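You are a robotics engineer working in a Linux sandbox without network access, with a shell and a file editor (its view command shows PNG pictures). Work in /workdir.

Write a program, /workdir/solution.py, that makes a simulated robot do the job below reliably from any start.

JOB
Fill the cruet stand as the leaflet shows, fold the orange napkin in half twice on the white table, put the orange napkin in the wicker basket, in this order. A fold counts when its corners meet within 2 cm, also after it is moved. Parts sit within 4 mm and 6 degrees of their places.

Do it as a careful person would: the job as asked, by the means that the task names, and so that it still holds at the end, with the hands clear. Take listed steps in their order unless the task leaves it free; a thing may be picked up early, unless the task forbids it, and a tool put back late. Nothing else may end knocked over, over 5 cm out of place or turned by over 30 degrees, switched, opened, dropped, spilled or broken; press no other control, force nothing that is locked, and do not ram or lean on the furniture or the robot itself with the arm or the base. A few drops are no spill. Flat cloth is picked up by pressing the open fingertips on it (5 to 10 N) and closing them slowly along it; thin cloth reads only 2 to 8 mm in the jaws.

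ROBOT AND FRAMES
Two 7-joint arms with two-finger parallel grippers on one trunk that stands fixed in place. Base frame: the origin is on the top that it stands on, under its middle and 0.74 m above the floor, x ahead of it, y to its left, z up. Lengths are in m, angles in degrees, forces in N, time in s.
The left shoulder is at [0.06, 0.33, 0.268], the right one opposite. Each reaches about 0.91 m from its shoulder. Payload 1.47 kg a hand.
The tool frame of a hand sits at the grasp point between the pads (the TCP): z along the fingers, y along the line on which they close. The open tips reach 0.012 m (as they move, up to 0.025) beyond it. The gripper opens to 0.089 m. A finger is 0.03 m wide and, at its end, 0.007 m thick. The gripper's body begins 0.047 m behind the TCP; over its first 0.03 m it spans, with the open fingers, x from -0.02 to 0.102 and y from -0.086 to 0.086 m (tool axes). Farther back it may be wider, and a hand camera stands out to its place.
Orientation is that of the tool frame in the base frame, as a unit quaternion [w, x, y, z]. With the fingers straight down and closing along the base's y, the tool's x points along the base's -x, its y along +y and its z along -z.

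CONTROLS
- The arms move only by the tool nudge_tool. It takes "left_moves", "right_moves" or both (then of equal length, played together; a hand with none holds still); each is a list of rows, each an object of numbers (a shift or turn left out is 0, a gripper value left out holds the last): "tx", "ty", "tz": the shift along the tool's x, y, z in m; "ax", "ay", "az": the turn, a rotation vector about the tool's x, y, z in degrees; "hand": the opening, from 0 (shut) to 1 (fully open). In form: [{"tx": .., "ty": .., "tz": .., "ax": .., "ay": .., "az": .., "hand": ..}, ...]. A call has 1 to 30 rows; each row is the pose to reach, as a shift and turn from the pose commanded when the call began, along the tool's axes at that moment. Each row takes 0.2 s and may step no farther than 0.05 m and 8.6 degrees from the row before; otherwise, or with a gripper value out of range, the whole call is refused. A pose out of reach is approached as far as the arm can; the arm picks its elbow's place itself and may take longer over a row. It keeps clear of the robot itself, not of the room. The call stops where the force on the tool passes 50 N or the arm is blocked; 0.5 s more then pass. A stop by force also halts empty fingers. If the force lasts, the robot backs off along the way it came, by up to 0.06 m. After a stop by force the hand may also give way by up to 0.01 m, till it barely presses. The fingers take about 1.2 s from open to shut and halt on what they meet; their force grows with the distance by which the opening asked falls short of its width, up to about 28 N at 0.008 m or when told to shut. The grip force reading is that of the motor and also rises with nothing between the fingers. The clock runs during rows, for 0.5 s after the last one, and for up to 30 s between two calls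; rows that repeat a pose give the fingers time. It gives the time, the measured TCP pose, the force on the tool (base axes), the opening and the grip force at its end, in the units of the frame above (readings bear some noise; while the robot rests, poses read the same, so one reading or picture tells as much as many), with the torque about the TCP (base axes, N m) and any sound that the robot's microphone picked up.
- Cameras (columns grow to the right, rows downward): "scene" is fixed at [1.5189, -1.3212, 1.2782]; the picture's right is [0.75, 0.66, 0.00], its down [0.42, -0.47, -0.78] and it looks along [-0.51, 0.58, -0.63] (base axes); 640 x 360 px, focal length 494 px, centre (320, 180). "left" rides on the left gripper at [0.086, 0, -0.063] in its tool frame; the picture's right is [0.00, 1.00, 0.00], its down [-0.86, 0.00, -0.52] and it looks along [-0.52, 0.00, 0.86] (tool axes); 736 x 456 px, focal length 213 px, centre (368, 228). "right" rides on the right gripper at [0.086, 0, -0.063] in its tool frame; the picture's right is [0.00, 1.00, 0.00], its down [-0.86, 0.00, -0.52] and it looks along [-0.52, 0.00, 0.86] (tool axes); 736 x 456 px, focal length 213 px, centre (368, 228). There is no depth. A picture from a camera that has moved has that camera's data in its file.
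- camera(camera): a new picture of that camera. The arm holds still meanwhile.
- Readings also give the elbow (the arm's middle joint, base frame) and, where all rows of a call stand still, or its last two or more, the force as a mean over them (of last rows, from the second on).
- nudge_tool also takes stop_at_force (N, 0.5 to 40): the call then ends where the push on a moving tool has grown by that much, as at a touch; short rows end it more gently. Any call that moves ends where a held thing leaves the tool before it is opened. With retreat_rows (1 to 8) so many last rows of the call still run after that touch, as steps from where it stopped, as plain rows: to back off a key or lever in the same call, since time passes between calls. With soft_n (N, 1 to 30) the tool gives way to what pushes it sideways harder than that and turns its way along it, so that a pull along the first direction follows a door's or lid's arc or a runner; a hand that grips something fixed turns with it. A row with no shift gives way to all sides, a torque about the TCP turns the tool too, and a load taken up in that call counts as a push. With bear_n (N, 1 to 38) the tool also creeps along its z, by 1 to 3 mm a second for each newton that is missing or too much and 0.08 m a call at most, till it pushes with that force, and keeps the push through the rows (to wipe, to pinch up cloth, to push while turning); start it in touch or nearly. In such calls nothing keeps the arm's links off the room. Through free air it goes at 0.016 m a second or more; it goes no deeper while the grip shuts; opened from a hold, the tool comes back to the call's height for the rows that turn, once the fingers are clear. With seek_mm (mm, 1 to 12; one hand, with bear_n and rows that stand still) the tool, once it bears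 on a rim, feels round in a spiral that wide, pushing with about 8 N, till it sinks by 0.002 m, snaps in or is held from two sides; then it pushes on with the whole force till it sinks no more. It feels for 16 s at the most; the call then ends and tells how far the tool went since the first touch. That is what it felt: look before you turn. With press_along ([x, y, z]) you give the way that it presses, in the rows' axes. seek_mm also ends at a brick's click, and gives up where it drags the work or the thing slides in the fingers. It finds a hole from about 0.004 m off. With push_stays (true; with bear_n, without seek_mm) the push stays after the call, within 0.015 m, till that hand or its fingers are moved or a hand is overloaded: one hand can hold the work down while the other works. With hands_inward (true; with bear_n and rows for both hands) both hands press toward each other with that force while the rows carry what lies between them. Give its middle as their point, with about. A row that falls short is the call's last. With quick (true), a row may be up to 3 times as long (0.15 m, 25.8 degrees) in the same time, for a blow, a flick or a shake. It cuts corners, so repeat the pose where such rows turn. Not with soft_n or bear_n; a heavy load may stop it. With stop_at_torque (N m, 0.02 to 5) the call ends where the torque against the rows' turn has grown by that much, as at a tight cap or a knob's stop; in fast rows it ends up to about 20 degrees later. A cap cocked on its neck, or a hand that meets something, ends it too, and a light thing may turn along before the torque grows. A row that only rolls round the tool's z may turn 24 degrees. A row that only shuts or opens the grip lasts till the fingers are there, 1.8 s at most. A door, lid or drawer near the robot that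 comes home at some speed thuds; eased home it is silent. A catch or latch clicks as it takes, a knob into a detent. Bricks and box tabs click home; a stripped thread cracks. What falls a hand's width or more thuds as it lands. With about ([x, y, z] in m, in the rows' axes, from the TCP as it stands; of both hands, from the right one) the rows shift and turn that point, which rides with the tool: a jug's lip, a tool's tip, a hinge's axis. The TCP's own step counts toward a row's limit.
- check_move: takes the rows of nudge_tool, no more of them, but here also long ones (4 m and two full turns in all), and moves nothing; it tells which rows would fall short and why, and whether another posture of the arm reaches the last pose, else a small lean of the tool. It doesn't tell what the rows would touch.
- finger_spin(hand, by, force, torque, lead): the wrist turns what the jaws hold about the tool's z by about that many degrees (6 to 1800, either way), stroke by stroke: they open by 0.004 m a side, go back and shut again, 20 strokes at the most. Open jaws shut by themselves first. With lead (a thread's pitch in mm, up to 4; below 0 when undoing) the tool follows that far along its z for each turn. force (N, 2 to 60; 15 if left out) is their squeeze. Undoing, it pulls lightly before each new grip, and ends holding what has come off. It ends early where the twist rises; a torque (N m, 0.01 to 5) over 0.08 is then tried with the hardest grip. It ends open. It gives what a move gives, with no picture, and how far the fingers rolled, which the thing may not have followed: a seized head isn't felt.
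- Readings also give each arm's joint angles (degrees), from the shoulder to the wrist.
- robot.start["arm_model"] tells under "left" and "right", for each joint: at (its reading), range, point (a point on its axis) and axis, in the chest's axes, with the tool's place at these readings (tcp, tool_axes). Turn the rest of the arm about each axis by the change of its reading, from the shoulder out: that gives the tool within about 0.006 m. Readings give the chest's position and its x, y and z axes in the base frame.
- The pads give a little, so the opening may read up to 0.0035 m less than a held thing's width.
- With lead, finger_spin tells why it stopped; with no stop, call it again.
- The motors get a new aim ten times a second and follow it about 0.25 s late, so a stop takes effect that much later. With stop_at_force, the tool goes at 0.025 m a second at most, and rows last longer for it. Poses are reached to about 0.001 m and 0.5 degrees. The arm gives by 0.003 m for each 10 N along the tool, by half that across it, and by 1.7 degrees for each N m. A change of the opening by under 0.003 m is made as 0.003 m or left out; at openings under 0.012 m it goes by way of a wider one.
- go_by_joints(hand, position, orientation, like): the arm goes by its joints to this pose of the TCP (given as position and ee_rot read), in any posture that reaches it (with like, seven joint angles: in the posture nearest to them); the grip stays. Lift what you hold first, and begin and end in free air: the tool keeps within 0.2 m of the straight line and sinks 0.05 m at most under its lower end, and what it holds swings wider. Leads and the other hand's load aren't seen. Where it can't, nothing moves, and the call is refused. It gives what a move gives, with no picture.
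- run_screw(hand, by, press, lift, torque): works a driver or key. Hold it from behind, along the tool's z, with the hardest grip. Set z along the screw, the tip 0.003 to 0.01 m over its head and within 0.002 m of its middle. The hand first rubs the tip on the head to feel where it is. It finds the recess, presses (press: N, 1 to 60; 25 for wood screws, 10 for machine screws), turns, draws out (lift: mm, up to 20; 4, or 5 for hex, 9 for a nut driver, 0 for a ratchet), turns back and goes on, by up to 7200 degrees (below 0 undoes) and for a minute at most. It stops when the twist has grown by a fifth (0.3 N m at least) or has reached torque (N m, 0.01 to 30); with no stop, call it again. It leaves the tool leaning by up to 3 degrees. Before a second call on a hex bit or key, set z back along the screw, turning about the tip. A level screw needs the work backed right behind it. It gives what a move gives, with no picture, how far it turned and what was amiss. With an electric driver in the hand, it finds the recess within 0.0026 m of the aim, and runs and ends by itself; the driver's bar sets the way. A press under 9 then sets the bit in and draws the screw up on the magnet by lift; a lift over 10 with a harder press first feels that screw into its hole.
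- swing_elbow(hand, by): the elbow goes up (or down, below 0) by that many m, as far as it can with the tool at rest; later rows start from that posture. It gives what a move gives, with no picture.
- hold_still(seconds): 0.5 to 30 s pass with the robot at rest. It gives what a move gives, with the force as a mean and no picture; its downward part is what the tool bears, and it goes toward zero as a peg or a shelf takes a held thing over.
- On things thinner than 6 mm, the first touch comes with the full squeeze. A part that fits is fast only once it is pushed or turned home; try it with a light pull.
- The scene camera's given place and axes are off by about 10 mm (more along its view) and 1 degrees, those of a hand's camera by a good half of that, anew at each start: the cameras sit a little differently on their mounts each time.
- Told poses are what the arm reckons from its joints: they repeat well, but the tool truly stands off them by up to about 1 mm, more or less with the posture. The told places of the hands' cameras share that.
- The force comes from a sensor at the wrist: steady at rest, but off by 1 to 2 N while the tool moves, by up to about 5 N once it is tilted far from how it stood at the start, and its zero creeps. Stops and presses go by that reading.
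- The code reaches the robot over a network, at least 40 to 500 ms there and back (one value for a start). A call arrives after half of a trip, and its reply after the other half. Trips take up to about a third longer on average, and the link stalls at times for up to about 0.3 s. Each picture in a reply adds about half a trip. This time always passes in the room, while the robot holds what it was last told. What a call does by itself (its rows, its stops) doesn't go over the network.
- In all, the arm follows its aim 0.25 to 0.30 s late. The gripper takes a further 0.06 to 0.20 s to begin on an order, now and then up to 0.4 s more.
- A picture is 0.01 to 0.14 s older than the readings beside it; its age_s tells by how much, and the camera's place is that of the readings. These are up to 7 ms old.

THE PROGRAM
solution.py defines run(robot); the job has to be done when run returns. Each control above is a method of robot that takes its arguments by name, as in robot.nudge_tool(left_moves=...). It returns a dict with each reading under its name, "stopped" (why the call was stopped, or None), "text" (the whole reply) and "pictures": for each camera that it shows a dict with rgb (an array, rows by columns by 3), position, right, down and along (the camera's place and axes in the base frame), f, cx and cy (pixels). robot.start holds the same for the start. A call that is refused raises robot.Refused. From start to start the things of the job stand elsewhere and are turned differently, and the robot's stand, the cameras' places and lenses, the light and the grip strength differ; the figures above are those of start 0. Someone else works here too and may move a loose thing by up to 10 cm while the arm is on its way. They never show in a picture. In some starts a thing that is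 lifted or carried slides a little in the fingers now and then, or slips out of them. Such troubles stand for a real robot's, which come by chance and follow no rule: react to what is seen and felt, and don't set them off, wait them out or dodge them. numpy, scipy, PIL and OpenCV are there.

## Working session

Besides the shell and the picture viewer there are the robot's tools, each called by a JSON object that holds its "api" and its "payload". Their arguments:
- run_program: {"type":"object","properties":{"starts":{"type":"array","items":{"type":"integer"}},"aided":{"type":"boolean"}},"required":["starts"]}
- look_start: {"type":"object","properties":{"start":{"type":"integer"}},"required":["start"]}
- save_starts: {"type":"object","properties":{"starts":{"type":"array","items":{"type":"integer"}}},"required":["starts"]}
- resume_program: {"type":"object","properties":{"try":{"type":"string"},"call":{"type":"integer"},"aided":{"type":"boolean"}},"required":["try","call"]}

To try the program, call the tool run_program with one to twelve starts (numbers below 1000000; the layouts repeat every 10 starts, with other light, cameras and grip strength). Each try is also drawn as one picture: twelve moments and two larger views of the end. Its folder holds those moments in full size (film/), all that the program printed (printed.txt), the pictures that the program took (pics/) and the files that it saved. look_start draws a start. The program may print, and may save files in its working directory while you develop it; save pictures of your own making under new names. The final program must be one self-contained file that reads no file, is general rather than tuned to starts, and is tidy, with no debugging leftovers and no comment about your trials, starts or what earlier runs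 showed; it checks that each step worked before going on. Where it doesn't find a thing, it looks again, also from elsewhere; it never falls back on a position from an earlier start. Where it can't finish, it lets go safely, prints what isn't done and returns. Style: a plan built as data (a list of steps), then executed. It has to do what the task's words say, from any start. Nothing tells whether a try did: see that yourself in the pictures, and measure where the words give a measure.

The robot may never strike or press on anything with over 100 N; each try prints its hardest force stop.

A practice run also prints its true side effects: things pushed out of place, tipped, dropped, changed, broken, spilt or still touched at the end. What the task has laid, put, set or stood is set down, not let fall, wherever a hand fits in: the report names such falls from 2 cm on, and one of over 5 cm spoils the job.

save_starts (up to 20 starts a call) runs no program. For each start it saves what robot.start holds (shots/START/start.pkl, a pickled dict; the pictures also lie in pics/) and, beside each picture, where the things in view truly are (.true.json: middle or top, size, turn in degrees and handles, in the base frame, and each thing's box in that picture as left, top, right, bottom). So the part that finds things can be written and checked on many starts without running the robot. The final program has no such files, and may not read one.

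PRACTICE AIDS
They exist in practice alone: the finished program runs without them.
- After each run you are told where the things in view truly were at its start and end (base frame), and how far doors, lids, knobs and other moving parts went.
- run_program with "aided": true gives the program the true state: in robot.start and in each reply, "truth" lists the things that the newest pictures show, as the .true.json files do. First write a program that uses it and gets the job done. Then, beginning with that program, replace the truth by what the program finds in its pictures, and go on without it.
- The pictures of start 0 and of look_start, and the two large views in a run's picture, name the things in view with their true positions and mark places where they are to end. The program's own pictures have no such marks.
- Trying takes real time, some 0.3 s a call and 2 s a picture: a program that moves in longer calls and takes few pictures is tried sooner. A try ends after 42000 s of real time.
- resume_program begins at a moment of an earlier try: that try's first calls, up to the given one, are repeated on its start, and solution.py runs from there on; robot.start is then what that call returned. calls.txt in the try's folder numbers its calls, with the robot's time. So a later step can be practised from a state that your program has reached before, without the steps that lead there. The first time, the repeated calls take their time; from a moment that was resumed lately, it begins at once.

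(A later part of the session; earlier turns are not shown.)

```bash
cd /workdir; ls; wc -l src/*.py
```

```text
__pycache__
dev
pics
runs
shots
solution.py
src
start0
view
  299 src/a_base.py
  123 src/b_view.py
  171 src/c_find.py
  144 src/d_cruetfind.py
   78 src/e_clothfind.py
  118 src/f_eyes.py
  376 src/g_cruets.py
  167 src/h_fingers.py
  250 src/i_napkin.py
   44 src/j_plan.py
 1770 total
```

```bash
cd /workdir; cat src/g_cruets.py
```

```text
# ------------------------------------------------------------------ filling the stand

CARRY_HEIGHT = 0.05          # a carried cruet's foot clears the rings and the basket, and little more
MOST_LEAN = 10.5             # a hand that leans more would touch the bottles in the stand
LANE = -135.0                # a fallen cruet is laid with its top this way, where the hand has room to lean

# How a hand sits on a fallen cruet: its camera toward the top (turn 0) or the foot (180), leaning toward
# the top by pitch, rolled about the cruet, slid from its waist toward the top, its fingertips above floor.
Style = namedtuple("Style", "turn pitch roll slide floor")
FOR_TIPPING = Style(180, 55, 0, 0.0, TRAY_FLOOR)
JAW_PLAY = 0.016             # how much wider than a fallen cruet the jaws are opened


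def styles(kind):
    slides = (-0.026, -0.013, 0.0, 0.013) + ((kind.grasp - kind.waist,) if kind is BOTTLE else ())
    return [Style(turn, *rest) for turn, most in ((0, 20), (180, 50)) for rest in itertools.product(
        range(-20, most + 1, 10), range(-21, 22, 7), slides, (TRAY_RIM, TRAY_FLOOR))]


def girth(kind, style):
    return 2 * kind.radius if style.slide < 0.02 else kind.grasp_width


def hand_room(pose, opening, rods):
    """How far the hand keeps from upright rods, each x, y, radius and top."""
    balls = [(0.092, 0, -0.068, 0.028), (0.05, 0, -0.09, 0.025), (-0.03, 0, -0.105, 0.035), (0, 0, -0.07, 0.025),
             (0, 0, -0.13, 0.04), (0, 0, -0.19, 0.04)]
    for side in (-1, 1):
        balls += [(x, side * (opening / 2 + 0.003), 0.01, 0.007) for x in (-0.008, 0.008)]
        balls += [(0, side * (opening / 2 + 0.006), -0.02, 0.015), (0, side * (0.034 + 0.38 * opening), -0.066, 0.02)]
    balls = np.array(balls)
    centres = pose.p + balls[:, :3] @ pose.R.T
    aside = np.linalg.norm(centres[:, None, :2] - rods[:, :2], axis=2) - rods[:, 2]
    return (np.hypot(np.maximum(aside, 0), np.maximum(centres[:, 2:] - rods[:, 3], 0)) - balls[:, 3:]).min()


def fallen_grasp(kind, fallen, style):
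    """The pose that has the pads round a fallen cruet, and how far down past its axis they reach."""
    angles = style.pitch, style.roll, fallen.tilt - 90
    R = spin(fallen.way) @ Rotation.from_euler("yxy", angles, degrees=True).as_matrix() @ attitude(style.turn)
    middle = fallen.waist + style.slide * lying(fallen.way, fallen.tilt)[:, 2]
    pose = Pose(middle - PAD * R[:, 2], R)
    gap = lowest(pose) - abs(R[2, 1]) * (girth(kind, style) / 2 + FINGER_END) - style.floor
    pose = shifted(pose, UP * max(0.0, 0.001 - gap))
    return pose, middle[2] - lowest(pose)


class Hold(namedtuple("Hold", "foot grasp")):
    """A cruet in the hand: where its foot was, and the hand's pose, as it was grasped."""

    def pose(self, place, height, side=None):
        """The hand's pose that has the foot over place, turned so that the camera is toward side."""
        turn = spin(0 if side is None else side - side_and_lean(self.grasp.R)[0])
        return Pose(np.r_[place[:2], height] + turn @ (self.grasp.p - self.foot), turn @ self.grasp.R)

    def foot_at(self, pose):
        return pose.p + pose.R @ self.grasp.R.T @ (self.foot - self.grasp.p)


class Cruets:
    """Takes the cruets from the tray to their rings; the left hand helps out where the right one falls short."""

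    def __init__(self, arms, eyes):
        self.arms, self.eyes = arms, eyes
        self.hand = "right"
        self.feet = {}
        self.seated = []
        self.spare = None
        self.looked_in_vain, self.slides_tried = [], []

    def _spots(self):
        beside = self.eyes.stand[:2] + [0.19, -0.26]
        return beside, beside + [0, 0.18], beside - [0, 0.12]

    def _views(self, spot):
        return [self.eyes.look_from(self.hand, [spot[0], spot[1] - 0.07, 0.2], -90),
                self.eyes.look_from(self.hand, [spot[0] + 0.03, spot[1], 0.2], 0)]

    def _foot(self, cruet):
        return ring_of(cruet, self.eyes.stand) if cruet in self.seated else self.feet[cruet]

    def _hide_known(self, views, but=None):
        """Mask the cruets whose places are known, so that none is taken for another."""
        for view, cruet in itertools.product(views, self.feet):
            if cruet != but:
                view.hide_cruet(cruet.kind, self._foot(cruet))

    def survey(self):
        """Find every cruet, the plainest first, and a bare place beside them."""
        for spot in self._spots():
            views = self._views(spot)
            if self.spare is None:
                self.spare = bare_spot(views[0], spot - [0.1, 0.13], 0.08)
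            self._hide_known(views)
            missing = [cruet for cruet in LEAFLET if cruet not in self.feet]
            for cruet in sorted(missing, key=lambda cruet: -find_cruet(views, cruet, spot, 0.24, TRAY_FLOOR)[1]):
                foot, score = find_cruet(views, cruet, spot, 0.24, TRAY_FLOOR)
                if score > SURE:
                    self.feet[cruet] = foot
                    self._hide_known(views)
            if len(self.feet) == len(LEAFLET):
                return
        raise Trouble("not found: " + ", ".join(cruet.name for cruet in LEAFLET if cruet not in self.feet))

    def put_in_stand(self, cruet):
        arms = self.arms
        self.looked_in_vain, self.slides_tried = [], []
        for attempt in range(10):
            try:
                self._use("right")
                if attempt:
                    self._find_again(cruet)
                relay = None if self._reaches_ring(cruet) else self._relay_place()
                hold = self._pick(cruet)
                if hold and relay is not None:
                    self._set_down(cruet, hold, relay)
                    self._use("left")
                    hold = self._pick(cruet)
                if hold and cruet.kind is not BOTTLE and np.linalg.norm(side_and_lean(hold.grasp.R)[1]) > MOST_LEAN:
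                    self._set_down(cruet, hold, self._nearer_place(cruet))
                    hold = self._pick(cruet)
                if not hold:
                    continue
                if not (self._bring_to_stand(cruet, hold) and self._seat(cruet, hold)):
                    self._set_down(cruet, hold, hold.foot)
                    self.eyes.find_stand_again(self.hand, self.seated)
                elif self._leave(cruet):
                    return
            except Slipped:
                arms.grip([self.hand], max(arms.opening(self.hand), cruet.kind.grasp_width) + 0.012)
                self.feet[cruet] = np.r_[tip_of(arms.pose(self.hand))[:2], TRAY_FLOOR]
        raise Trouble(f"the {cruet.name} did not get into its ring")

    def _use(self, hand):
        if hand != self.hand:
            self.eyes.park(self.hand)
            self.hand = hand

    def _reaches_ring(self, cruet):
        entry = ring_of(cruet, self.eyes.stand, 0.06)[:2]
        pose = Pose(np.r_[entry, CARRY_HEIGHT + cruet.kind.grasp + PAD], attitude(0))
        return within_reach(self.hand, pose)

    def _relay_place(self):
        """A bare place beside the stand that both hands reach."""
        near = self.eyes.stand[:2] + [0.02, -0.2]
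        return np.r_[bare_spot(self.eyes.look_down(self.hand, near, 0.22), near, 0.05), 0.0]

    def _find_again(self, cruet):
        """Look for the cruet, first where it was last; if it has fallen over, stand it up."""
        stand = self.eyes.stand
        last = stand[:2] + np.clip(self.feet[cruet][:2] - stand[:2], (0.12, -0.38), (0.19, 0.1))
        for thorough, spot in itertools.product((False, True), (last, *self._spots())):
            views = self._views(spot)
            self._hide_known(views, but=cruet)
            for view in () if thorough else views:
                for place in self.looked_in_vain:
                    view.hide_cruet(cruet.kind, place)
                if cruet.kind is SHAKER:          # the metal rings look much like a shaker's cap
                    view.hide_stand(stand)
            foot, stands = find_cruet(views, cruet, spot, 0.18, TRAY_FLOOR)
            fallen, lies = find_fallen(views, cruet, spot, 0.18)
            if lies > max(1.2 * SURE, stands):
                return self._stand_up(cruet, fallen, views)
            if stands > SURE:
                self.feet[cruet] = foot
                return
        raise Trouble(f"the {cruet.name} is nowhere to be seen")

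    def _stand_up(self, cruet, fallen, views):
        """Lay a fallen cruet on the spare place, take it anew and tip it upright."""
        kind = cruet.kind
        laid = Fallen(np.r_[self.spare, kind.radius], LANE, 90)
        if np.linalg.norm(fallen.waist - laid.waist) > 0.04 or abs(wrap(fallen.way - LANE)) > 20:
            style = self._roomiest_style(cruet, fallen)
            self._take_fallen(cruet, fallen, style, views)
            self._put_on_spare(cruet, fallen_grasp(kind, laid, style._replace(roll=0))[0])
            fallen, views = laid, []
        self._take_fallen(cruet, fallen, FOR_TIPPING, views)
        R = attitude(LANE, (90 - FOR_TIPPING.pitch) * heading(LANE))
        self._put_on_spare(cruet, Pose(np.r_[self.spare, kind.waist] - PAD * R[:, 2], R))
        self.feet[cruet] = np.r_[self.spare, 0.0]

    def _roomiest_style(self, cruet, fallen):
        """The way to take a fallen cruet that keeps the hand farthest from other things, if it is new."""
        basket = self.eyes.search(self.hand, find_basket, "basket")
        walls = placed(box_outline(BASKET_HALF - 0.003, 0.0, np.zeros(2), 0.01)[0], basket)
        rings = placed(np.array(RINGS), self.eyes.stand)
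        rods = np.vstack([self._rods(cruet), [(x, y, 0.005, BASKET_RIM) for x, y, _ in walls],
                          [(x, y, radius + 0.002, RING_TOP) for x, y, radius in rings]])
        outward = bearing(fallen.waist - SHOULDER[self.hand])

        def merit(style):
            grasp, depth = fallen_grasp(cruet.kind, fallen, style)
            lean = np.linalg.norm(side_and_lean(grasp.R)[1])
            if depth < 0.004 or lean > 32 or abs(wrap(fallen.way + style.turn - outward)) > 165 or not all(
                    within_reach(self.hand, shifted(grasp, UP * up), JUST_OVER_LEAFLET) for up in (0, 0.16)):
                return -np.inf
            room = hand_room(grasp, girth(cruet.kind, style) + JAW_PLAY, rods)
            return (min(room, 0.012) - 1e-4 * (lean + abs(style.roll)) - 0.08 * abs(style.slide)
                    + 0.4 * (style.floor - TRAY_RIM) - 0.005 * self.slides_tried.count(style.slide))

        style = max(styles(cruet.kind), key=merit)
        if merit(style) < -0.02:
            raise Trouble(f"the {cruet.name} has fallen where the hand cannot get at it")
        self.slides_tried.append(style.slide)
        return style

    def _take_fallen(self, cruet, fallen, style, views):
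        """Look closely at a fallen cruet, which the views have shown, and grasp it."""
        arms, hand, kind = self.arms, self.hand, cruet.kind
        expected, _ = fallen_grasp(kind, fallen, style)
        arms.rise(hand, TRAVEL_HEIGHT)
        arms.glide({hand: shifted(expected, UP * 0.16)}, girth(kind, style) + JAW_PLAY)
        arms.move(hand, shifted(expected, UP * 0.09), stop_at_force=8)
        close = self.eyes.look(hand)
        fallen, _ = refine_fallen([*views, close], cruet, fallen, 0.012 if views else 0.028, tilting=bool(views))
        if fallen_score([close], cruet, fallen.waist[None], fallen.way, fallen.tilt, 0.001)[0] < 0.6 * SURE:
            self.looked_in_vain.append(fallen.waist * [1, 1, 0])
            raise Slipped("it lies elsewhere")
        grasp, depth = fallen_grasp(kind, fallen, style)
        arms.move(hand, shifted(grasp, UP * 0.06), grasp, step=0.01, stop_at_force=4)
        if arms.pose(hand).p[2] > grasp.p[2] + depth - 0.001:
            raise Slipped("the fingers did not get round it")
        arms.grip([hand], 0.0)
        if not -0.004 < arms.opening(hand) - girth(kind, style) < 0.0015:
            raise Slipped("the fingers missed it, or hold more than it")

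    def _put_on_spare(self, cruet, goal):
        """Take a cruet that is held lying over what stands in the way, set it down at goal and let go."""
        arms, hand, rods = self.arms, self.hand, self._rods(cruet)
        start, width = arms.pose(hand), arms.opening(hand)
        near = KDTree(np.linspace(start.p[:2], goal.p[:2], 12)).query(rods[:, :2])[0] < 0.11
        travel = np.linalg.norm((goal.p - start.p)[:2]) > 0.05
        lift = UP * (max(rods[near, 3], default=0.035) + 0.015 if travel else 0.035)
        arms.move(hand, shifted(start, lift), step=0.01)
        self._check_hold(cruet.kind)
        arms.move(hand, *arms.arc(hand, shifted(goal, lift if travel else UP * 0.025)), step=0.02)
        arms.move(hand, shifted(goal, -UP * 0.015), step=0.01, stop_at_force=3)
        self._check_hold(cruet.kind)
        arms.grip([hand], width + JAW_PLAY)

    def _grasp(self, kind, foot):
        side = bearing(foot - SHOULDER[self.hand])
        for lean in range(0, 40, 2):
            R = attitude(side, -lean * heading(side))
            pose = Pose(foot + UP * kind.grasp - PAD * R[:, 2], R)
            if all(within_reach(self.hand, shifted(pose, UP * up)) for up in (0, 0.06)):
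                return pose
        raise Trouble("a cruet stands out of reach")

    def _pick(self, cruet):
        """Grasp and lift the cruet; returns the Hold, or None where it has to be approached anew."""
        arms, hand, kind = self.arms, self.hand, cruet.kind
        expected = self.feet[cruet]
        try:
            grasp = self._grasp(kind, expected)
        except Trouble:
            self.looked_in_vain.append(expected)
            return None
        arms.rise(hand, TRAVEL_HEIGHT)
        high = reaching(hand, np.r_[expected[:2], TRAVEL_HEIGHT], *side_and_lean(grasp.R))
        arms.glide({hand: high}, kind.grasp_width + 0.026)
        if arms.move(hand, shifted(grasp, UP * 0.062), stop_at_force=8):
            return None
        above = self.eyes.look(hand)
        foot, score = find_cruet([above], cruet, expected, 0.03, expected[2])
        if score < 0.8 * SURE:
            self.looked_in_vain.append(expected)
        if score < 0.8 * SURE or np.linalg.norm(foot - expected) > 0.012:
            return None
        self.feet[cruet] = foot
        grasp = self._grasp(kind, foot)
        if arms.move(hand, shifted(grasp, UP * 0.05), grasp, step=0.01, stop_at_force=5):
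            return None
        close = self.eyes.look(hand)
        if find_cruet([close], cruet, foot, 0.005, foot[2])[1] < 0.8 * SURE:
            return None
        foot = max((find_cruet([above, close], cruet, foot, 0.006, floor) for floor in {0.0, foot[2]}),
                   key=lambda found: found[1] + 2 * found[0][2])[0]
        arms.move(hand, self._grasp(kind, foot))
        arms.grip([hand], 0.0)
        grasp = arms.pose(hand)
        if abs(arms.opening(hand) - kind.grasp_width) > 0.006:
            self.looked_in_vain.append(foot)
            raise Slipped("the fingers missed")
        hold = Hold(foot + grasp.R[:, 1] * ((grasp.p - foot) @ grasp.R[:, 1]), grasp)
        arms.move(hand, hold.pose(hold.foot, CARRY_HEIGHT), step=0.01)
        self._check_hold(kind)
        return hold

    def _check_hold(self, kind):
        if self.arms.opening(self.hand) < kind.grasp_width - 0.008:
            raise Slipped("the fingers are empty")

    def _rods(self, cruet):
        """The tall things other than the cruet, as upright rods: x, y, radius and top."""
        stand = self.eyes.stand
        rods = [(x, y, 0.005, top) for x, y, top in placed(HANDLE, stand)]
        for other in self.feet:
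            if other != cruet:
                (x, y, z), kind = self._foot(other), other.kind
                rods += [(x, y, kind.radius, z + min(kind.height, 0.075)), (x, y, 0.011, z + kind.height)]
        return np.array(rods)

    def _clearance(self, cruet):
        """A function that tells how far the cruet, carried at a place, keeps from the other tall things."""
        rods = self._rods(cruet)
        return lambda place: (np.linalg.norm(rods[:, :2] - place, axis=1) - rods[:, 2]).min() - cruet.kind.radius

    def _nearer_place(self, cruet):
        """Among the places that other cruets have left, one that has room and is easier to reach."""
        clearance = self._clearance(cruet)
        return min((self.feet[other] for other in self.seated), key=lambda foot: max(
            np.linalg.norm(foot - SHOULDER[self.hand]), 0.7) - 2 * min(clearance(foot[:2]), 0.03))

    def _carry(self, cruet, hold, goal, side=None):
        via = detour(hold.foot_at(self.arms.pose(self.hand))[:2], goal[:2], self._clearance(cruet), 0.03)
        self.arms.move(self.hand, *[hold.pose(place, CARRY_HEIGHT, side) for place in (via, goal)], step=0.025)
        self._check_hold(cruet.kind)

    def _bring_to_stand(self, cruet, hold):
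        """Carry the cruet to the front of its ring; returns whether the stand is seen in its place."""
        entry = ring_of(cruet, self.eyes.stand, 0.06)
        self._carry(cruet, hold, entry, self.eyes.stand[2])
        view = self.eyes.look(self.hand)
        view.hide_cruet(cruet.kind, np.r_[entry[:2], CARRY_HEIGHT])
        return self.eyes.stand_stays(view, self.seated)

    def _seat(self, cruet, hold):
        """Lower the cruet into its ring; on the rim, feel which side bears and shift away. Returns whether it is in."""
        arms, hand, stand = self.arms, self.hand, self.eyes.stand
        aim, height = ring_of(cruet, stand)[:2], CARRY_HEIGHT
        for _ in range(6):
            arms.move(hand, hold.pose(aim, height, stand[2]), step=0.02)
            unloaded = arms.settle(hand)
            self._check_hold(cruet.kind)
            arms.move(hand, hold.pose(aim, BOARD_TOP - 0.005, stand[2]), step=0.01, stop_at_force=3)
            height = hold.foot_at(arms.pose(hand))[2]
            if height < RING_TOP - 0.004:
                return True
            force, torque = arms.settle(hand, bear_n=4, push_stays=True) - unloaded
            torque -= np.cross(np.r_[aim, RING_TOP] - arms.pose(hand).p, force)
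            arms.move(hand, shifted(arms.pose(hand), UP * 0.007))
            aim, height = aim - 0.0015 * unit(np.array([-torque[1], torque[0]])), height + 0.007
        arms.move(hand, *[hold.pose(ring_of(cruet, stand, front), CARRY_HEIGHT, stand[2]) for front in (0, 0.06)],
                  step=0.02)
        return False

    def _set_down(self, cruet, hold, place):
        side = side_and_lean(hold.grasp.R)[0]
        self._carry(cruet, hold, place, side)
        self.arms.move(self.hand, hold.pose(place, -0.005, side), step=0.01, stop_at_force=3)
        self._release(cruet)
        self.feet[cruet] = place

    def _release(self, cruet):
        self._check_hold(cruet.kind)
        self.arms.grip([self.hand], cruet.kind.grasp_width + 0.014)
        self.arms.rise(self.hand, cruet.kind.height + BOARD_TOP + 0.02)

    def _leave(self, cruet):
        """Let go and rise; returns whether the cruet is seen standing in its ring."""
        eyes = self.eyes
        self._release(cruet)
        view = eyes.look(self.hand)
        foot, score = find_cruet([view], cruet, ring_of(cruet, eyes.stand), 0.003, BOARD_TOP)
        if not eyes.stand_stays(view, self.seated + [cruet]):
            eyes.find_stand_again(self.hand, self.seated)
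        if score > 0.6 * SURE and np.linalg.norm(foot - ring_of(cruet, eyes.stand)) < 0.01:
            self.seated.append(cruet)
            return True
        self.feet[cruet] = foot
        return False
```

```bash
cd /workdir; cat src/d_cruetfind.py; cat dev/ds.py; cat dev/t43.py
```

```text
# ------------------------------------------------------------------ finding cruets

SURE = 0.12                  # the score from which a cruet counts as seen
UPRIGHT = np.eye(3)
Fallen = namedtuple("Fallen", "waist way tilt")


def lying(way, tilt=90):
    """The axes of a cruet that has tipped by tilt toward the bearing way."""
    return tip_over(tilt * heading(way)) @ spin(way)


def cruet_marks(kind, feet, axes, eye):
    """For cruets at feet, seen from eye: points on their edges, points just ahead, painted points and their normals."""
    toward = ((eye - feet) @ axes)[:, None]
    distance, front = np.hypot(toward[..., 0], toward[..., 1]), np.arctan2(toward[..., 1], toward[..., 0])
    heights, radii = np.array(kind.outline).T
    hoops, paint = kind.hoops, kind.paint
    if axes is not UPRIGHT:
        hoops, paint = [(0.0, kind.radius, 60), (*hoops[0][:2], 60)], (0.005, paint[1])

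    def surface(z, radius, angle):
        return feet[:, None] + np.stack(np.broadcast_arrays(
            radius * np.cos(front + angle), radius * np.sin(front + angle), z), -1) @ axes.T

    def flank(z, side):
        radius = np.interp(z, heights, radii)
        slope = (np.interp(z + 1e-4, heights, radii) - radius) / 1e-4
        reach = np.clip((radius - slope * (z - toward[..., 2])) / distance, -0.9, 0.9)
        return surface(z, radius, side * np.arccos(reach))

    z = np.linspace(heights[0], heights[-1] - 0.001, 12)
    edges = [[flank(z + lead / 100, side) for side in (-1, 1)]
             + [surface(top, radius, np.radians(np.linspace(-span, span, 12)) + lead)
                for top, radius, span in hoops] for lead in (0, 0.02)]
    z, angle = np.repeat(np.linspace(*paint, 4), 3), np.tile([-0.7, 0, 0.7], 4)
    spots = surface(z, np.interp(z, heights, radii), angle)
    return np.hstack(edges[0]), np.hstack(edges[1]), spots, unit(spots - surface(z, 0.0, angle))


def likeness(view, spots, colour):
    """How much the spots have that colour, from 0 to 1."""
    (light, *hue), (right_light, *right_hue) = tints(view.at(view.tone, spots)), tints(np.asarray(colour))
    off = np.hypot(hue[0] - right_hue[0], hue[1] - right_hue[1]) / (0.045 + 0.25 * np.hypot(*right_hue))
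    return np.exp(-(off ** 2 + (np.log(light / right_light + 0.01) / 0.6) ** 2) / 2)


def paint_match(view, colour, spots, normals):
    """The likeness of glossy spots, which mirror the ground where seen at a slant, and how much each tells."""
    facing = (unit(view.camera()[0] - spots) * normals).sum(-1)
    mirrors = 0.08 + 0.92 * np.exp(-(np.maximum(facing, 0)[..., None] / 0.33) ** 2)
    ground = view.at(view.tone, (spots + 0.015 * normals) * [1, 1, 0])
    return likeness(view, spots, colour + mirrors * (ground - colour)), (1 - mirrors[..., 0]) * view.sees(spots)


def cruet_score(views, cruet, feet, axes, step):
    """How much the pictures look as if the cruet were at each of the feet, by its edges and its colours."""
    shape, shown, paint, telling = 0.0, 0.1, 0.5, 1.0
    height, radius, colour = cruet.kind.cap
    cap = feet[:, None] + np.array([(*radius * heading(a), height) for a in range(0, 360, 30)]) @ axes.T
    for view in views:
        eye = view.camera()[0]
        points, ahead, *painted = cruet_marks(cruet.kind, feet, axes, eye)
        size = step * view.focal / np.linalg.norm(points.mean((0, 1)) - eye)
        seen, cap_seen = view.sees(points).reshape(len(feet), -1, 6), view.sees(cap)
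        edges = view.contrast(*image_normals(view, points, ahead), float(np.clip(np.round(size * 0.7) / 2, 0.5, 3)))
        stretches = (edges.reshape(seen.shape) * seen).sum(2) / (seen.sum(2) + 0.1)
        all_round = ((np.sqrt(stretches) * seen.sum(2)).sum(1) / (seen.sum((1, 2)) + 2)) ** 2
        capped = ((likeness(view, cap, colour) * cap_seen).sum(1) + 0.5) / (cap_seen.sum(1) + 1)
        like, tells = paint_match(view, cruet.colour, *painted)
        shape, shown = shape + all_round * (0.4 + 1.1 * capped) * seen.mean((1, 2)), shown + seen.mean((1, 2))
        paint, telling = paint + (like * tells).sum(1), telling + tells.sum(1)
    return shape / shown * (0.1 + paint / telling)


def find_cruet(views, cruet, centre, reach, floor, step=0.004):
    """The foot of the cruet standing at height floor within reach of centre, and how sure that is."""
    step = min(step, reach / 3)
    grid = plane_grid(around(centre, reach + 1e-6), step, floor)
    feet = grid.reshape(-1, 3)
    score = cruet_score(views, cruet, feet, UPRIGHT, step) * (feet[:, 0] < WORK_AREA[1] - 0.025)
    if step < 0.0004:
        return feet[score.argmax()], score.max()
    peaks = score * (score == ndimage.maximum_filter(score.reshape(grid.shape[:2]), 9).ravel())
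    return max((find_cruet(views, cruet, foot, 1.6 * step, floor, step / 2.5)
                for foot in feet[np.argsort(-peaks)[:5 if reach > 0.05 else 1]]), key=lambda found: found[1])


def fallen_score(views, cruet, waists, way, tilt, step):
    axes = lying(way, tilt)
    return cruet_score(views, cruet, waists - cruet.kind.waist * axes[:, 2], axes, step)


def best_fallen(views, cruet, places, ways, step):
    """The best of the ways, for each tilt and its waists in places; returns scores and Fallens, the best first."""
    found = []
    for (tilt, waists), way in itertools.product(places, ways):
        score = fallen_score(views, cruet, waists, way, tilt, step)
        found.append((score.max(), Fallen(waists[score.argmax()], wrap(way), tilt)))
    return sorted(found, key=lambda pair: -pair[0])


def waist_height(kind, tilt):
    """How high the waist of a cruet is that rests on the edge of its foot."""
    return TRAY_FLOOR / 2 + kind.radius * np.sin(np.radians(tilt)) + kind.waist * abs(np.cos(np.radians(tilt)))


def refine_fallen(views, cruet, fallen, reach, tilting=True):
    """Where exactly the cruet lies, if it is about where fallen has it, and how sure that is."""
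    for step in (0.004, 0.002, 0.001):
        spread = np.linspace(-1, 1, 5) * 2500 * step
        places = [(tilt, plane_grid(around(fallen.waist, reach + 1e-6), step,
                                    waist_height(cruet.kind, tilt)).reshape(-1, 3))
                  for tilt in fallen.tilt + (spread if tilting else np.zeros(1))]
        score, fallen = best_fallen(views, cruet, places, fallen.way + spread, step)[0]
        reach = 1.5 * step
    return fallen, score


def find_fallen(views, cruet, centre, reach):
    """How the cruet lies or leans within reach of centre, and how sure that is."""
    def like(waists, radius):
        spots = waists[:, None] + [(*radius * heading(a), 0) for a in range(0, 360, 30)]
        return sum(likeness(view, spots, cruet.colour) * view.sees(spots) for view in views)

    places = []
    for tilt in (90, 75, 60, 45) if cruet.kind is BOTTLE else (90, 75):
        waists = plane_grid(around(centre, reach), 0.004, waist_height(cruet.kind, tilt)).reshape(-1, 3)
        beside = like(waists, cruet.kind.radius + 0.01).reshape(-1, 2, 6).max(1).min(1)
        places.append((tilt, waists[np.argsort(like(waists, 0.008).mean(1) - beside / 2)[-600:]]))
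    rough = best_fallen(views, cruet, places, range(0, 360, 12), 0.004)[:6]
    return max((refine_fallen(views, cruet, fallen, 0.008) for _, fallen in rough), key=lambda found: found[1])


def bare_spot(view, near, enough):
    """A place near that one with bare white table all round it."""
    step = 0.004
    grid = plane_grid(around(near, 0.2), step)
    bare = (view.at((view.light > 0.6) & (np.abs(view.warmth) < 0.06), grid) > 0.5) & view.sees(grid)
    room = ndimage.distance_transform_edt(np.pad(bare, 1))[1:-1, 1:-1] * step
    merit = np.minimum(room, enough) - 0.15 * np.linalg.norm(grid[..., :2] - near, axis=-1)
    return grid[np.unravel_index(merit.argmax(), merit.shape)][:2]
import sys,glob,pickle,types; sys.path.insert(0,'/workdir/dev')
import numpy as np, cv2
from mont import mont
def build(*parts):
    m=types.ModuleType('S'); exec(compile(''.join(open(f'/workdir/src/{p}.py').read() for p in parts),'S','exec'),m.__dict__); return m
def load(run,n):
    v=pickle.load(open(f'/workdir/runs/{run}/v{n:03d}.pkl','rb')); p=v['pic']
    if 'png' in p: p['rgb']=cv2.imdecode(p.pop('png'),1)
    v['T']={t['name']:t for t in v['truth'] or []}; return v
def index(run):
    o=[]
    for l in open(f'/workdir/runs/{run}/log.txt'):
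        w=l.split()
        if len(w)>3 and w[1]=='pic': o.append((int(w[2][1:]),w[3],' '.join(w[4:])))
    return o
def pose(S,st,h):
    w,x,y,z=st[h+'_ee_rot']; return S.Pose(np.array(st[h+'_position']),S.Rotation.from_quat([x,y,z,w]).as_matrix())
def view(S,v,mount):
    h=v['cam']
    return S.View(v['pic'],mount) if h=='scene' else S.View(v['pic'],mount,pose(S,v['st'],h),v['st'][h+'_opening'])
def start(s): return pickle.load(open(f'/workdir/shots/{s}/start.pkl','rb'))
def start_views(S,s,mounts=None):
    st=start(s); return {c:view(S,{'pic':st['pictures'][c],'cam':c,'st':st},(mounts or {}).get(c,np.zeros(6))) for c in ('left','scene','right')}
def truth(s):
    import json; d={}
    for c in ['scene','left','right']:
        for t in json.load(open(f'/workdir/shots/{s}/pics/000_{c}.true.json'))['things']: d[t['name']]=t
    return d
def show(V,z=1,flip=True):
    i=np.clip(V.tone*200,0,255).astype(np.uint8)[...,::-1].copy(); return cv2.resize(i,None,fx=z,fy=z,interpolation=cv2.INTER_CUBIC)
from ds import *
run=sys.argv[1]; ns=map(int,sys.argv[2:])
L=[load(run,n)['pic']['rgb'][40:420,150:590,::-1] for n in ns]
while len(L)%3: L.append(L[-1]*0)
cv2.imwrite('/tmp/a.png',np.vstack([np.hstack(L[i:i+3]) for i in range(0,len(L),3)]))
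```

```bash
cd /workdir; ls runs/087_start55 | head -80; cut -c1-200 runs/087_start55/log.txt | sed -n '1,400p' | grep -n -i -E "pepper|##|_pick|find_again" | head -60
```

```text
calls.txt
film
film.png
log.txt
pics
printed.txt
solution.py
v000.pkl
v001.pkl
v002.pkl
v003.pkl
v004.pkl
v005.pkl
v006.pkl
v007.pkl
v008.pkl
v009.pkl
v010.pkl
v011.pkl
v012.pkl
v013.pkl
v014.pkl
v015.pkl
v016.pkl
v017.pkl
v018.pkl
v019.pkl
v020.pkl
v021.pkl
v022.pkl
v023.pkl
v024.pkl
v025.pkl
v026.pkl
v027.pkl
v028.pkl
v029.pkl
v030.pkl
v031.pkl
v032.pkl
v033.pkl
v034.pkl
v035.pkl
v036.pkl
v037.pkl
v038.pkl
v039.pkl
v040.pkl
v041.pkl
v042.pkl
v043.pkl
v044.pkl
v045.pkl
v046.pkl
v047.pkl
v048.pkl
v049.pkl
v050.pkl
v051.pkl
v052.pkl
v053.pkl
v054.pkl
v055.pkl
v056.pkl
v057.pkl
v058.pkl
v059.pkl
25:## mounts {'scene': [0.0, 0.0, 0.0, 0.0, 0.0, 0.0], 'left': [0.4, 0.2, 5.7, -0.9, 7.4, -1.1], 'right': [1.3, 0.3, 4.8, 1.7, -0.1, 13.5]} [ 0.48511463 -0.09492407 -0.22151327] (0,0)
30:29 76.3 put_in_stand:oil/_pick/glide   R8 [0.6499, -0.2929, 0.2041] F[0.1, 0.1, -0.5] M[0.0, 0.01, 0.0] o0.0468 g0.1 J[-8.0, 25.2, 14.5, 88.2, -6.8, 67.6, 4.3]  
31:30 77.8 put_in_stand:oil/_pick  {'stop_at_force': 8} R1 [0.6506, -0.2917, 0.1815] F[0.0, -0.2, 0.0] M[0.03, -0.01, -0.01] o0.0468 g0.0 J[-8.0, 26.3, 14.4, 90.5, -6.8, 64.0, 4.4]  
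32:31 pic v011 right put_in_stand:oil/_pick
33:32 81.0 put_in_stand:oil/_pick  {'stop_at_force': 5} R7 [0.6495, -0.2923, 0.118] F[-0.1, 0.0, -0.3] M[0.0, -0.02, 0.0] o0.0468 g0.0 J[-9.1, 30.5, 15.5, 94.9, -9.6, 56.1, 6.2]  
34:33 pic v012 right put_in_stand:oil/_pick
35:34 82.0 put_in_stand:oil/_pick   R1 [0.6507, -0.2929, 0.12] F[0.0, -0.2, -0.1] M[0.05, 0.0, -0.01] o0.0468 g0.1 J[-9.6, 30.4, 15.8, 95.0, -9.3, 55.8, 5.3]  
36:35 83.4 put_in_stand:oil/_pick   R1 [0.6508, -0.2928, 0.1202] F[-0.1, 0.3, -0.2] M[0.06, 0.02, -0.01] o0.0213 g26.9 J[-9.5, 30.1, 15.7, 95.4, -9.4, 55.4, 5.5]  
37:36 85.0 put_in_stand:oil/_pick   R5 [0.6507, -0.293, 0.1666] F[0.0, -0.1, -2.1] M[0.02, 0.0, -0.01] o0.0213 g26.6 J[-9.6, 27.0, 16.1, 92.3, -8.2, 61.5, 4.7]  
38:## pick oil bottle (0,0) 0.004 lean [-0. -0.]
41:## stand (0,0) -0.2 held (1,0) 1
48:45 96.3 put_in_stand:green/_pick/rise   R2 [0.4618, -0.1677, 0.205] F[0.3, -0.1, -0.1] M[0.02, 0.03, -0.01] o0.0345 g0.0 J[0.3, -6.1, 21.3, 127.3, 2.4, 57.9, 20.3]  
49:46 98.5 put_in_stand:green/_pick/glide   R8 [0.7394, -0.3059, 0.2048] F[0.0, 0.2, 0.3] M[-0.02, -0.02, -0.02] o0.0465 g0.2 J[-3.3, 49.0, 11.4, 49.3, -8.5, 82.4, 3.6]  
50:47 100.2 put_in_stand:green/_pick  {'stop_at_force': 8} R1 [0.7389, -0.3083, 0.1804] F[0.2, -0.1, 0.0] M[0.03, 0.03, -0.01] o0.0465 g0.0 J[-4.0, 48.2, 11.3, 54.8, -8.6, 77.7, 3.2]  
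51:48 pic v015 right put_in_stand:green/_pick
52:49 103.4 put_in_stand:green/_pick  {'stop_at_force': 5} R7 [0.739, -0.3083, 0.119] F[0.3, 0.0, -0.2] M[0.0, 0.03, -0.01] o0.0465 g0.0 J[-4.4, 49.6, 10.8, 62.3, -8.8, 68.7, 4.2]  
53:50 pic v016 right put_in_stand:green/_pick
54:51 104.3 put_in_stand:green/_pick   R1 [0.7389, -0.3083, 0.1197] F[0.0, -0.1, 0.0] M[0.02, 0.0, -0.01] o0.0465 g0.0 J[-4.4, 49.5, 10.8, 62.4, -8.8, 68.7, 4.2]  
55:52 105.7 put_in_stand:green/_pick   R1 [0.7389, -0.3082, 0.1196] F[0.3, 0.1, -0.1] M[-0.02, 0.02, -0.01] o0.0213 g26.9 J[-4.4, 49.5, 10.8, 62.4, -8.8, 68.7, 4.2]  
56:53 107.3 put_in_stand:green/_pick   R5 [0.7381, -0.3078, 0.1654] F[0.1, 0.0, -2.5] M[0.02, 0.02, -0.01] o0.0213 g26.8 J[-4.0, 47.9, 10.9, 57.7, -8.3, 75.0, 3.8]  
57:## pick green sauce bottle (1,-1) 0.004 lean [-0. -0.]
60:## stand (0,0) -0.2 held (0,-2) 0
67:62 120.0 put_in_stand:vinegar/_pick/rise   R2 [0.4616, -0.0944, 0.205] F[0.2, -0.1, -0.2] M[0.01, 0.03, -0.01] o0.0345 g0.1 J[10.7, 0.7, 19.9, 120.2, -0.4, 59.2, 31.1]  
68:63 122.2 put_in_stand:vinegar/_pick/glide   R8 [0.5626, -0.2765, 0.2041] F[-0.1, -0.2, 0.0] M[0.05, -0.01, -0.01] o0.0465 g0.1 J[-1.8, 8.2, 8.2, 111.2, -1.1, 60.8, 0.6]  
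69:64 123.7 put_in_stand:vinegar/_pick  {'stop_at_force': 8} R1 [0.5618, -0.2764, 0.1811] F[0.1, -0.2, -0.1] M[0.03, 0.02, -0.01] o0.0465 g0.0 J[-1.7, 9.4, 8.1, 113.5, -1.4, 57.3, 0.9]  
70:65 pic v019 right put_in_stand:vinegar/_pick
71:66 126.9 put_in_stand:vinegar/_pick  {'stop_at_force': 5} R7 [0.5617, -0.2773, 0.1191] F[0.2, 0.1, 0.1] M[0.0, 0.02, -0.01] o0.0465 g0.0 J[-1.3, 14.2, 7.7, 118.3, -2.8, 47.3, 2.3]  
72:67 pic v020 right put_in_stand:vinegar/_pick
73:68 127.9 put_in_stand:vinegar/_pick   R1 [0.5618, -0.2773, 0.119] F[0.3, -0.1, -0.1] M[0.01, 0.04, -0.01] o0.0465 g0.0 J[-1.5, 14.5, 7.8, 118.0, -2.4, 47.8, 1.4]  
74:69 129.5 put_in_stand:vinegar/_pick   R1 [0.5619, -0.2772, 0.1189] F[0.2, 0.1, -0.1] M[0.0, 0.02, -0.01] o0.0213 g26.7 J[-1.5, 14.5, 7.8, 117.9, -2.4, 47.8, 1.5]  
75:70 131.1 put_in_stand:vinegar/_pick   R5 [0.5616, -0.2773, 0.1651] F[0.2, -0.3, -2.2] M[0.04, 0.02, -0.02] o0.0213 g26.2 J[-1.6, 10.5, 8.0, 114.9, -1.6, 54.8, 0.8]  
76:## pick vinegar bottle (0,0) 0.004 lean [ 0. -0.]
79:## stand (0,0) -0.2 held (1,-1) 0
86:79 142.7 put_in_stand:salt/_pick/rise   R2 [0.4618, -0.0226, 0.2054] F[0.0, -0.1, -0.3] M[0.02, 0.0, -0.01] o0.0345 g0.0 J[19.5, 8.4, 18.8, 111.1, -2.9, 61.0, 39.4]  
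87:80 146.7 put_in_stand:salt/_pick/glide   R16 [0.6028, -0.3618, 0.2051] F[0.0, -0.2, -0.2] M[0.05, 0.0, -0.02] o0.0576 g0.0 J[-3.9, 14.9, 0.7, 102.0, -0.2, 62.9, 0.3]  
88:81 150.6 put_in_stand:salt/_pick  {'stop_at_force': 8} R3 [0.6022, -0.3615, 0.124] F[-0.1, -0.3, 0.1] M[0.06, -0.02, -0.01] o0.0576 g0.0 J[-3.8, 20.3, 0.6, 108.5, -0.3, 51.1, 0.3]  
89:82 pic v023 right put_in_stand:salt/_pick
90:83 153.8 put_in_stand:salt/_pick  {'stop_at_force': 5} R7 [0.6029, -0.3609, 0.0622] F[0.1, -0.2, 0.0] M[0.03, 0.0, -0.01] o0.0576 g0.1 J[-3.6, 26.7, 0.5, 110.0, -0.6, 43.8, 0.7]  
91:84 pic v024 right put_in_stand:salt/_pick
92:85 154.7 put_in_stand:salt/_pick   R1 [0.6028, -0.361, 0.0621] F[0.0, -0.2, 0.0] M[0.03, 0.0, 0.0] o0.0576 g0.0 J[-4.1, 26.6, 0.8, 110.4, -0.2, 43.3, -0.3]  
93:86 156.3 put_in_stand:salt/_pick   R1 [0.6029, -0.361, 0.0621] F[0.0, -0.2, 0.1] M[0.05, -0.01, -0.01] o0.0315 g27.1 J[-4.0, 26.6, 0.8, 110.4, -0.2, 43.2, -0.3]  
94:87 157.9 put_in_stand:salt/_pick   R5 [0.6027, -0.3609, 0.1082] F[-0.1, -0.1, -0.9] M[0.03, -0.02, -0.02] o0.0315 g26.9 J[-4.0, 22.0, 0.8, 108.8, -0.1, 49.4, -0.3]  
95:## pick salt shaker (0,-1) 0.004 lean [ 0. -0.]
98:## stand (0,0) -0.2 held (0,0) 0
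105:96 169.6 put_in_stand:pepper/_pick/rise   R4 [0.5269, -0.1795, 0.2047] F[0.1, -0.2, -0.1] M[0.04, 0.0, -0.02] o0.0459 g0.0 J[10.6, 5.5, 7.4, 114.4, -0.5, 60.5, 18.5]  
106:97 171.8 put_in_stand:pepper/_pick/glide   R8 [0.6005, -0.1549, 0.2047] F[0.0, -0.1, -0.1] M[0.03, 0.0, -0.01] o0.0579 g0.0 J[10.4, 20.1, 8.8, 95.0, -3.3, 65.2, 1.9]  
107:98 175.6 put_in_stand:pepper/_pick  {'stop_at_force': 8} R3 [0.6013, -0.1548, 0.1236] F[0.0, -0.1, 0.1] M[0.03, -0.01, -0.01] o0.0579 g0.1 J[10.8, 25.2, 8.2, 101.5, -4.3, 53.6, 3.2]  
108:99 pic v027 right put_in_stand:pepper/_pick
109:## peppe pick: None
110:100 177.2 put_in_stand:pepper/_find_again/_views/rise   R4 [0.6012, -0.1542, 0.2059] F[0.0, -0.3, -0.2] M[0.06, 0.0, -0.01] o0.0579 g0.2 J[10.6, 20.1, 8.7, 94.8, -3.3, 65.2, 2.5]  
111:101 180.9 put_in_stand:pepper/_find_again/_views/glide   R16 [0.606, -0.2171, 0.2282] F[0.7, -0.6, 0.2] M[0.1, 0.08, -0.05] o0.0888 g0.1 J[26.9, 21.9, -9.4, 89.4, -16.0, 75.7, 112.9]  
112:102 pic v028 right put_in_stand:pepper/_find_again/_views
113:103 184.9 put_in_stand:pepper/_find_again/_views/glide   R16 [0.6262, -0.1544, 0.2285] F[0.2, -0.1, -0.2] M[0.03, 0.01, -0.01] o0.0888 g0.0 J[16.1, 11.1, 3.0, 109.4, -10.4, 41.3, 25.8]  
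114:104 pic v029 right put_in_stand:pepper/_find_again/_views
115:105 pic v030 right put_in_stand:pepper/_find_again/_stand_up/_roomiest_style/search
116:106 192.5 put_in_stand:pepper/_find_again/_stand_up/_take_fallen/glide   R16 [0.5755, -0.0553, 0.2127] F[0.2, -0.1, -0.1] M[0.04, 0.01, -0.02] o0.0477 g0.1 J[11.8, 23.7, 20.1, 89.9, -8.7, 67.7, -69.8]
117:107 196.0 put_in_stand:pepper/_find_again/_stand_up/_take_fallen  {'stop_at_force': 8} R2 [0.5751, -0.0543, 0.1439] F[0.0, -0.1, 0.2] M[0.03, -0.02, 0.0] o0.0477 g0.0 J[12.2, 27.6, 19.2, 95.6, -10.5, 
118:108 pic v031 right put_in_stand:pepper/_find_again/_stand_up/_take_fallen
119:109 197.7 put_in_stand:pepper   R1 [0.575, -0.0542, 0.1441] F[0.1, -0.1, 0.3] M[0.02, 0.0, 0.0] o0.0597 g0.1 J[12.2, 27.6, 19.2, 95.7, -10.5, 58.5, -68.0]  
120:110 198.9 put_in_stand:pepper/_find_again/_views/rise   R3 [0.5755, -0.0543, 0.2054] F[0.2, -0.1, 0.1] M[0.02, 0.02, -0.02] o0.0597 g0.1 J[11.9, 24.2, 20.0, 90.2, -9.0, 67.0, -69.1]  
```

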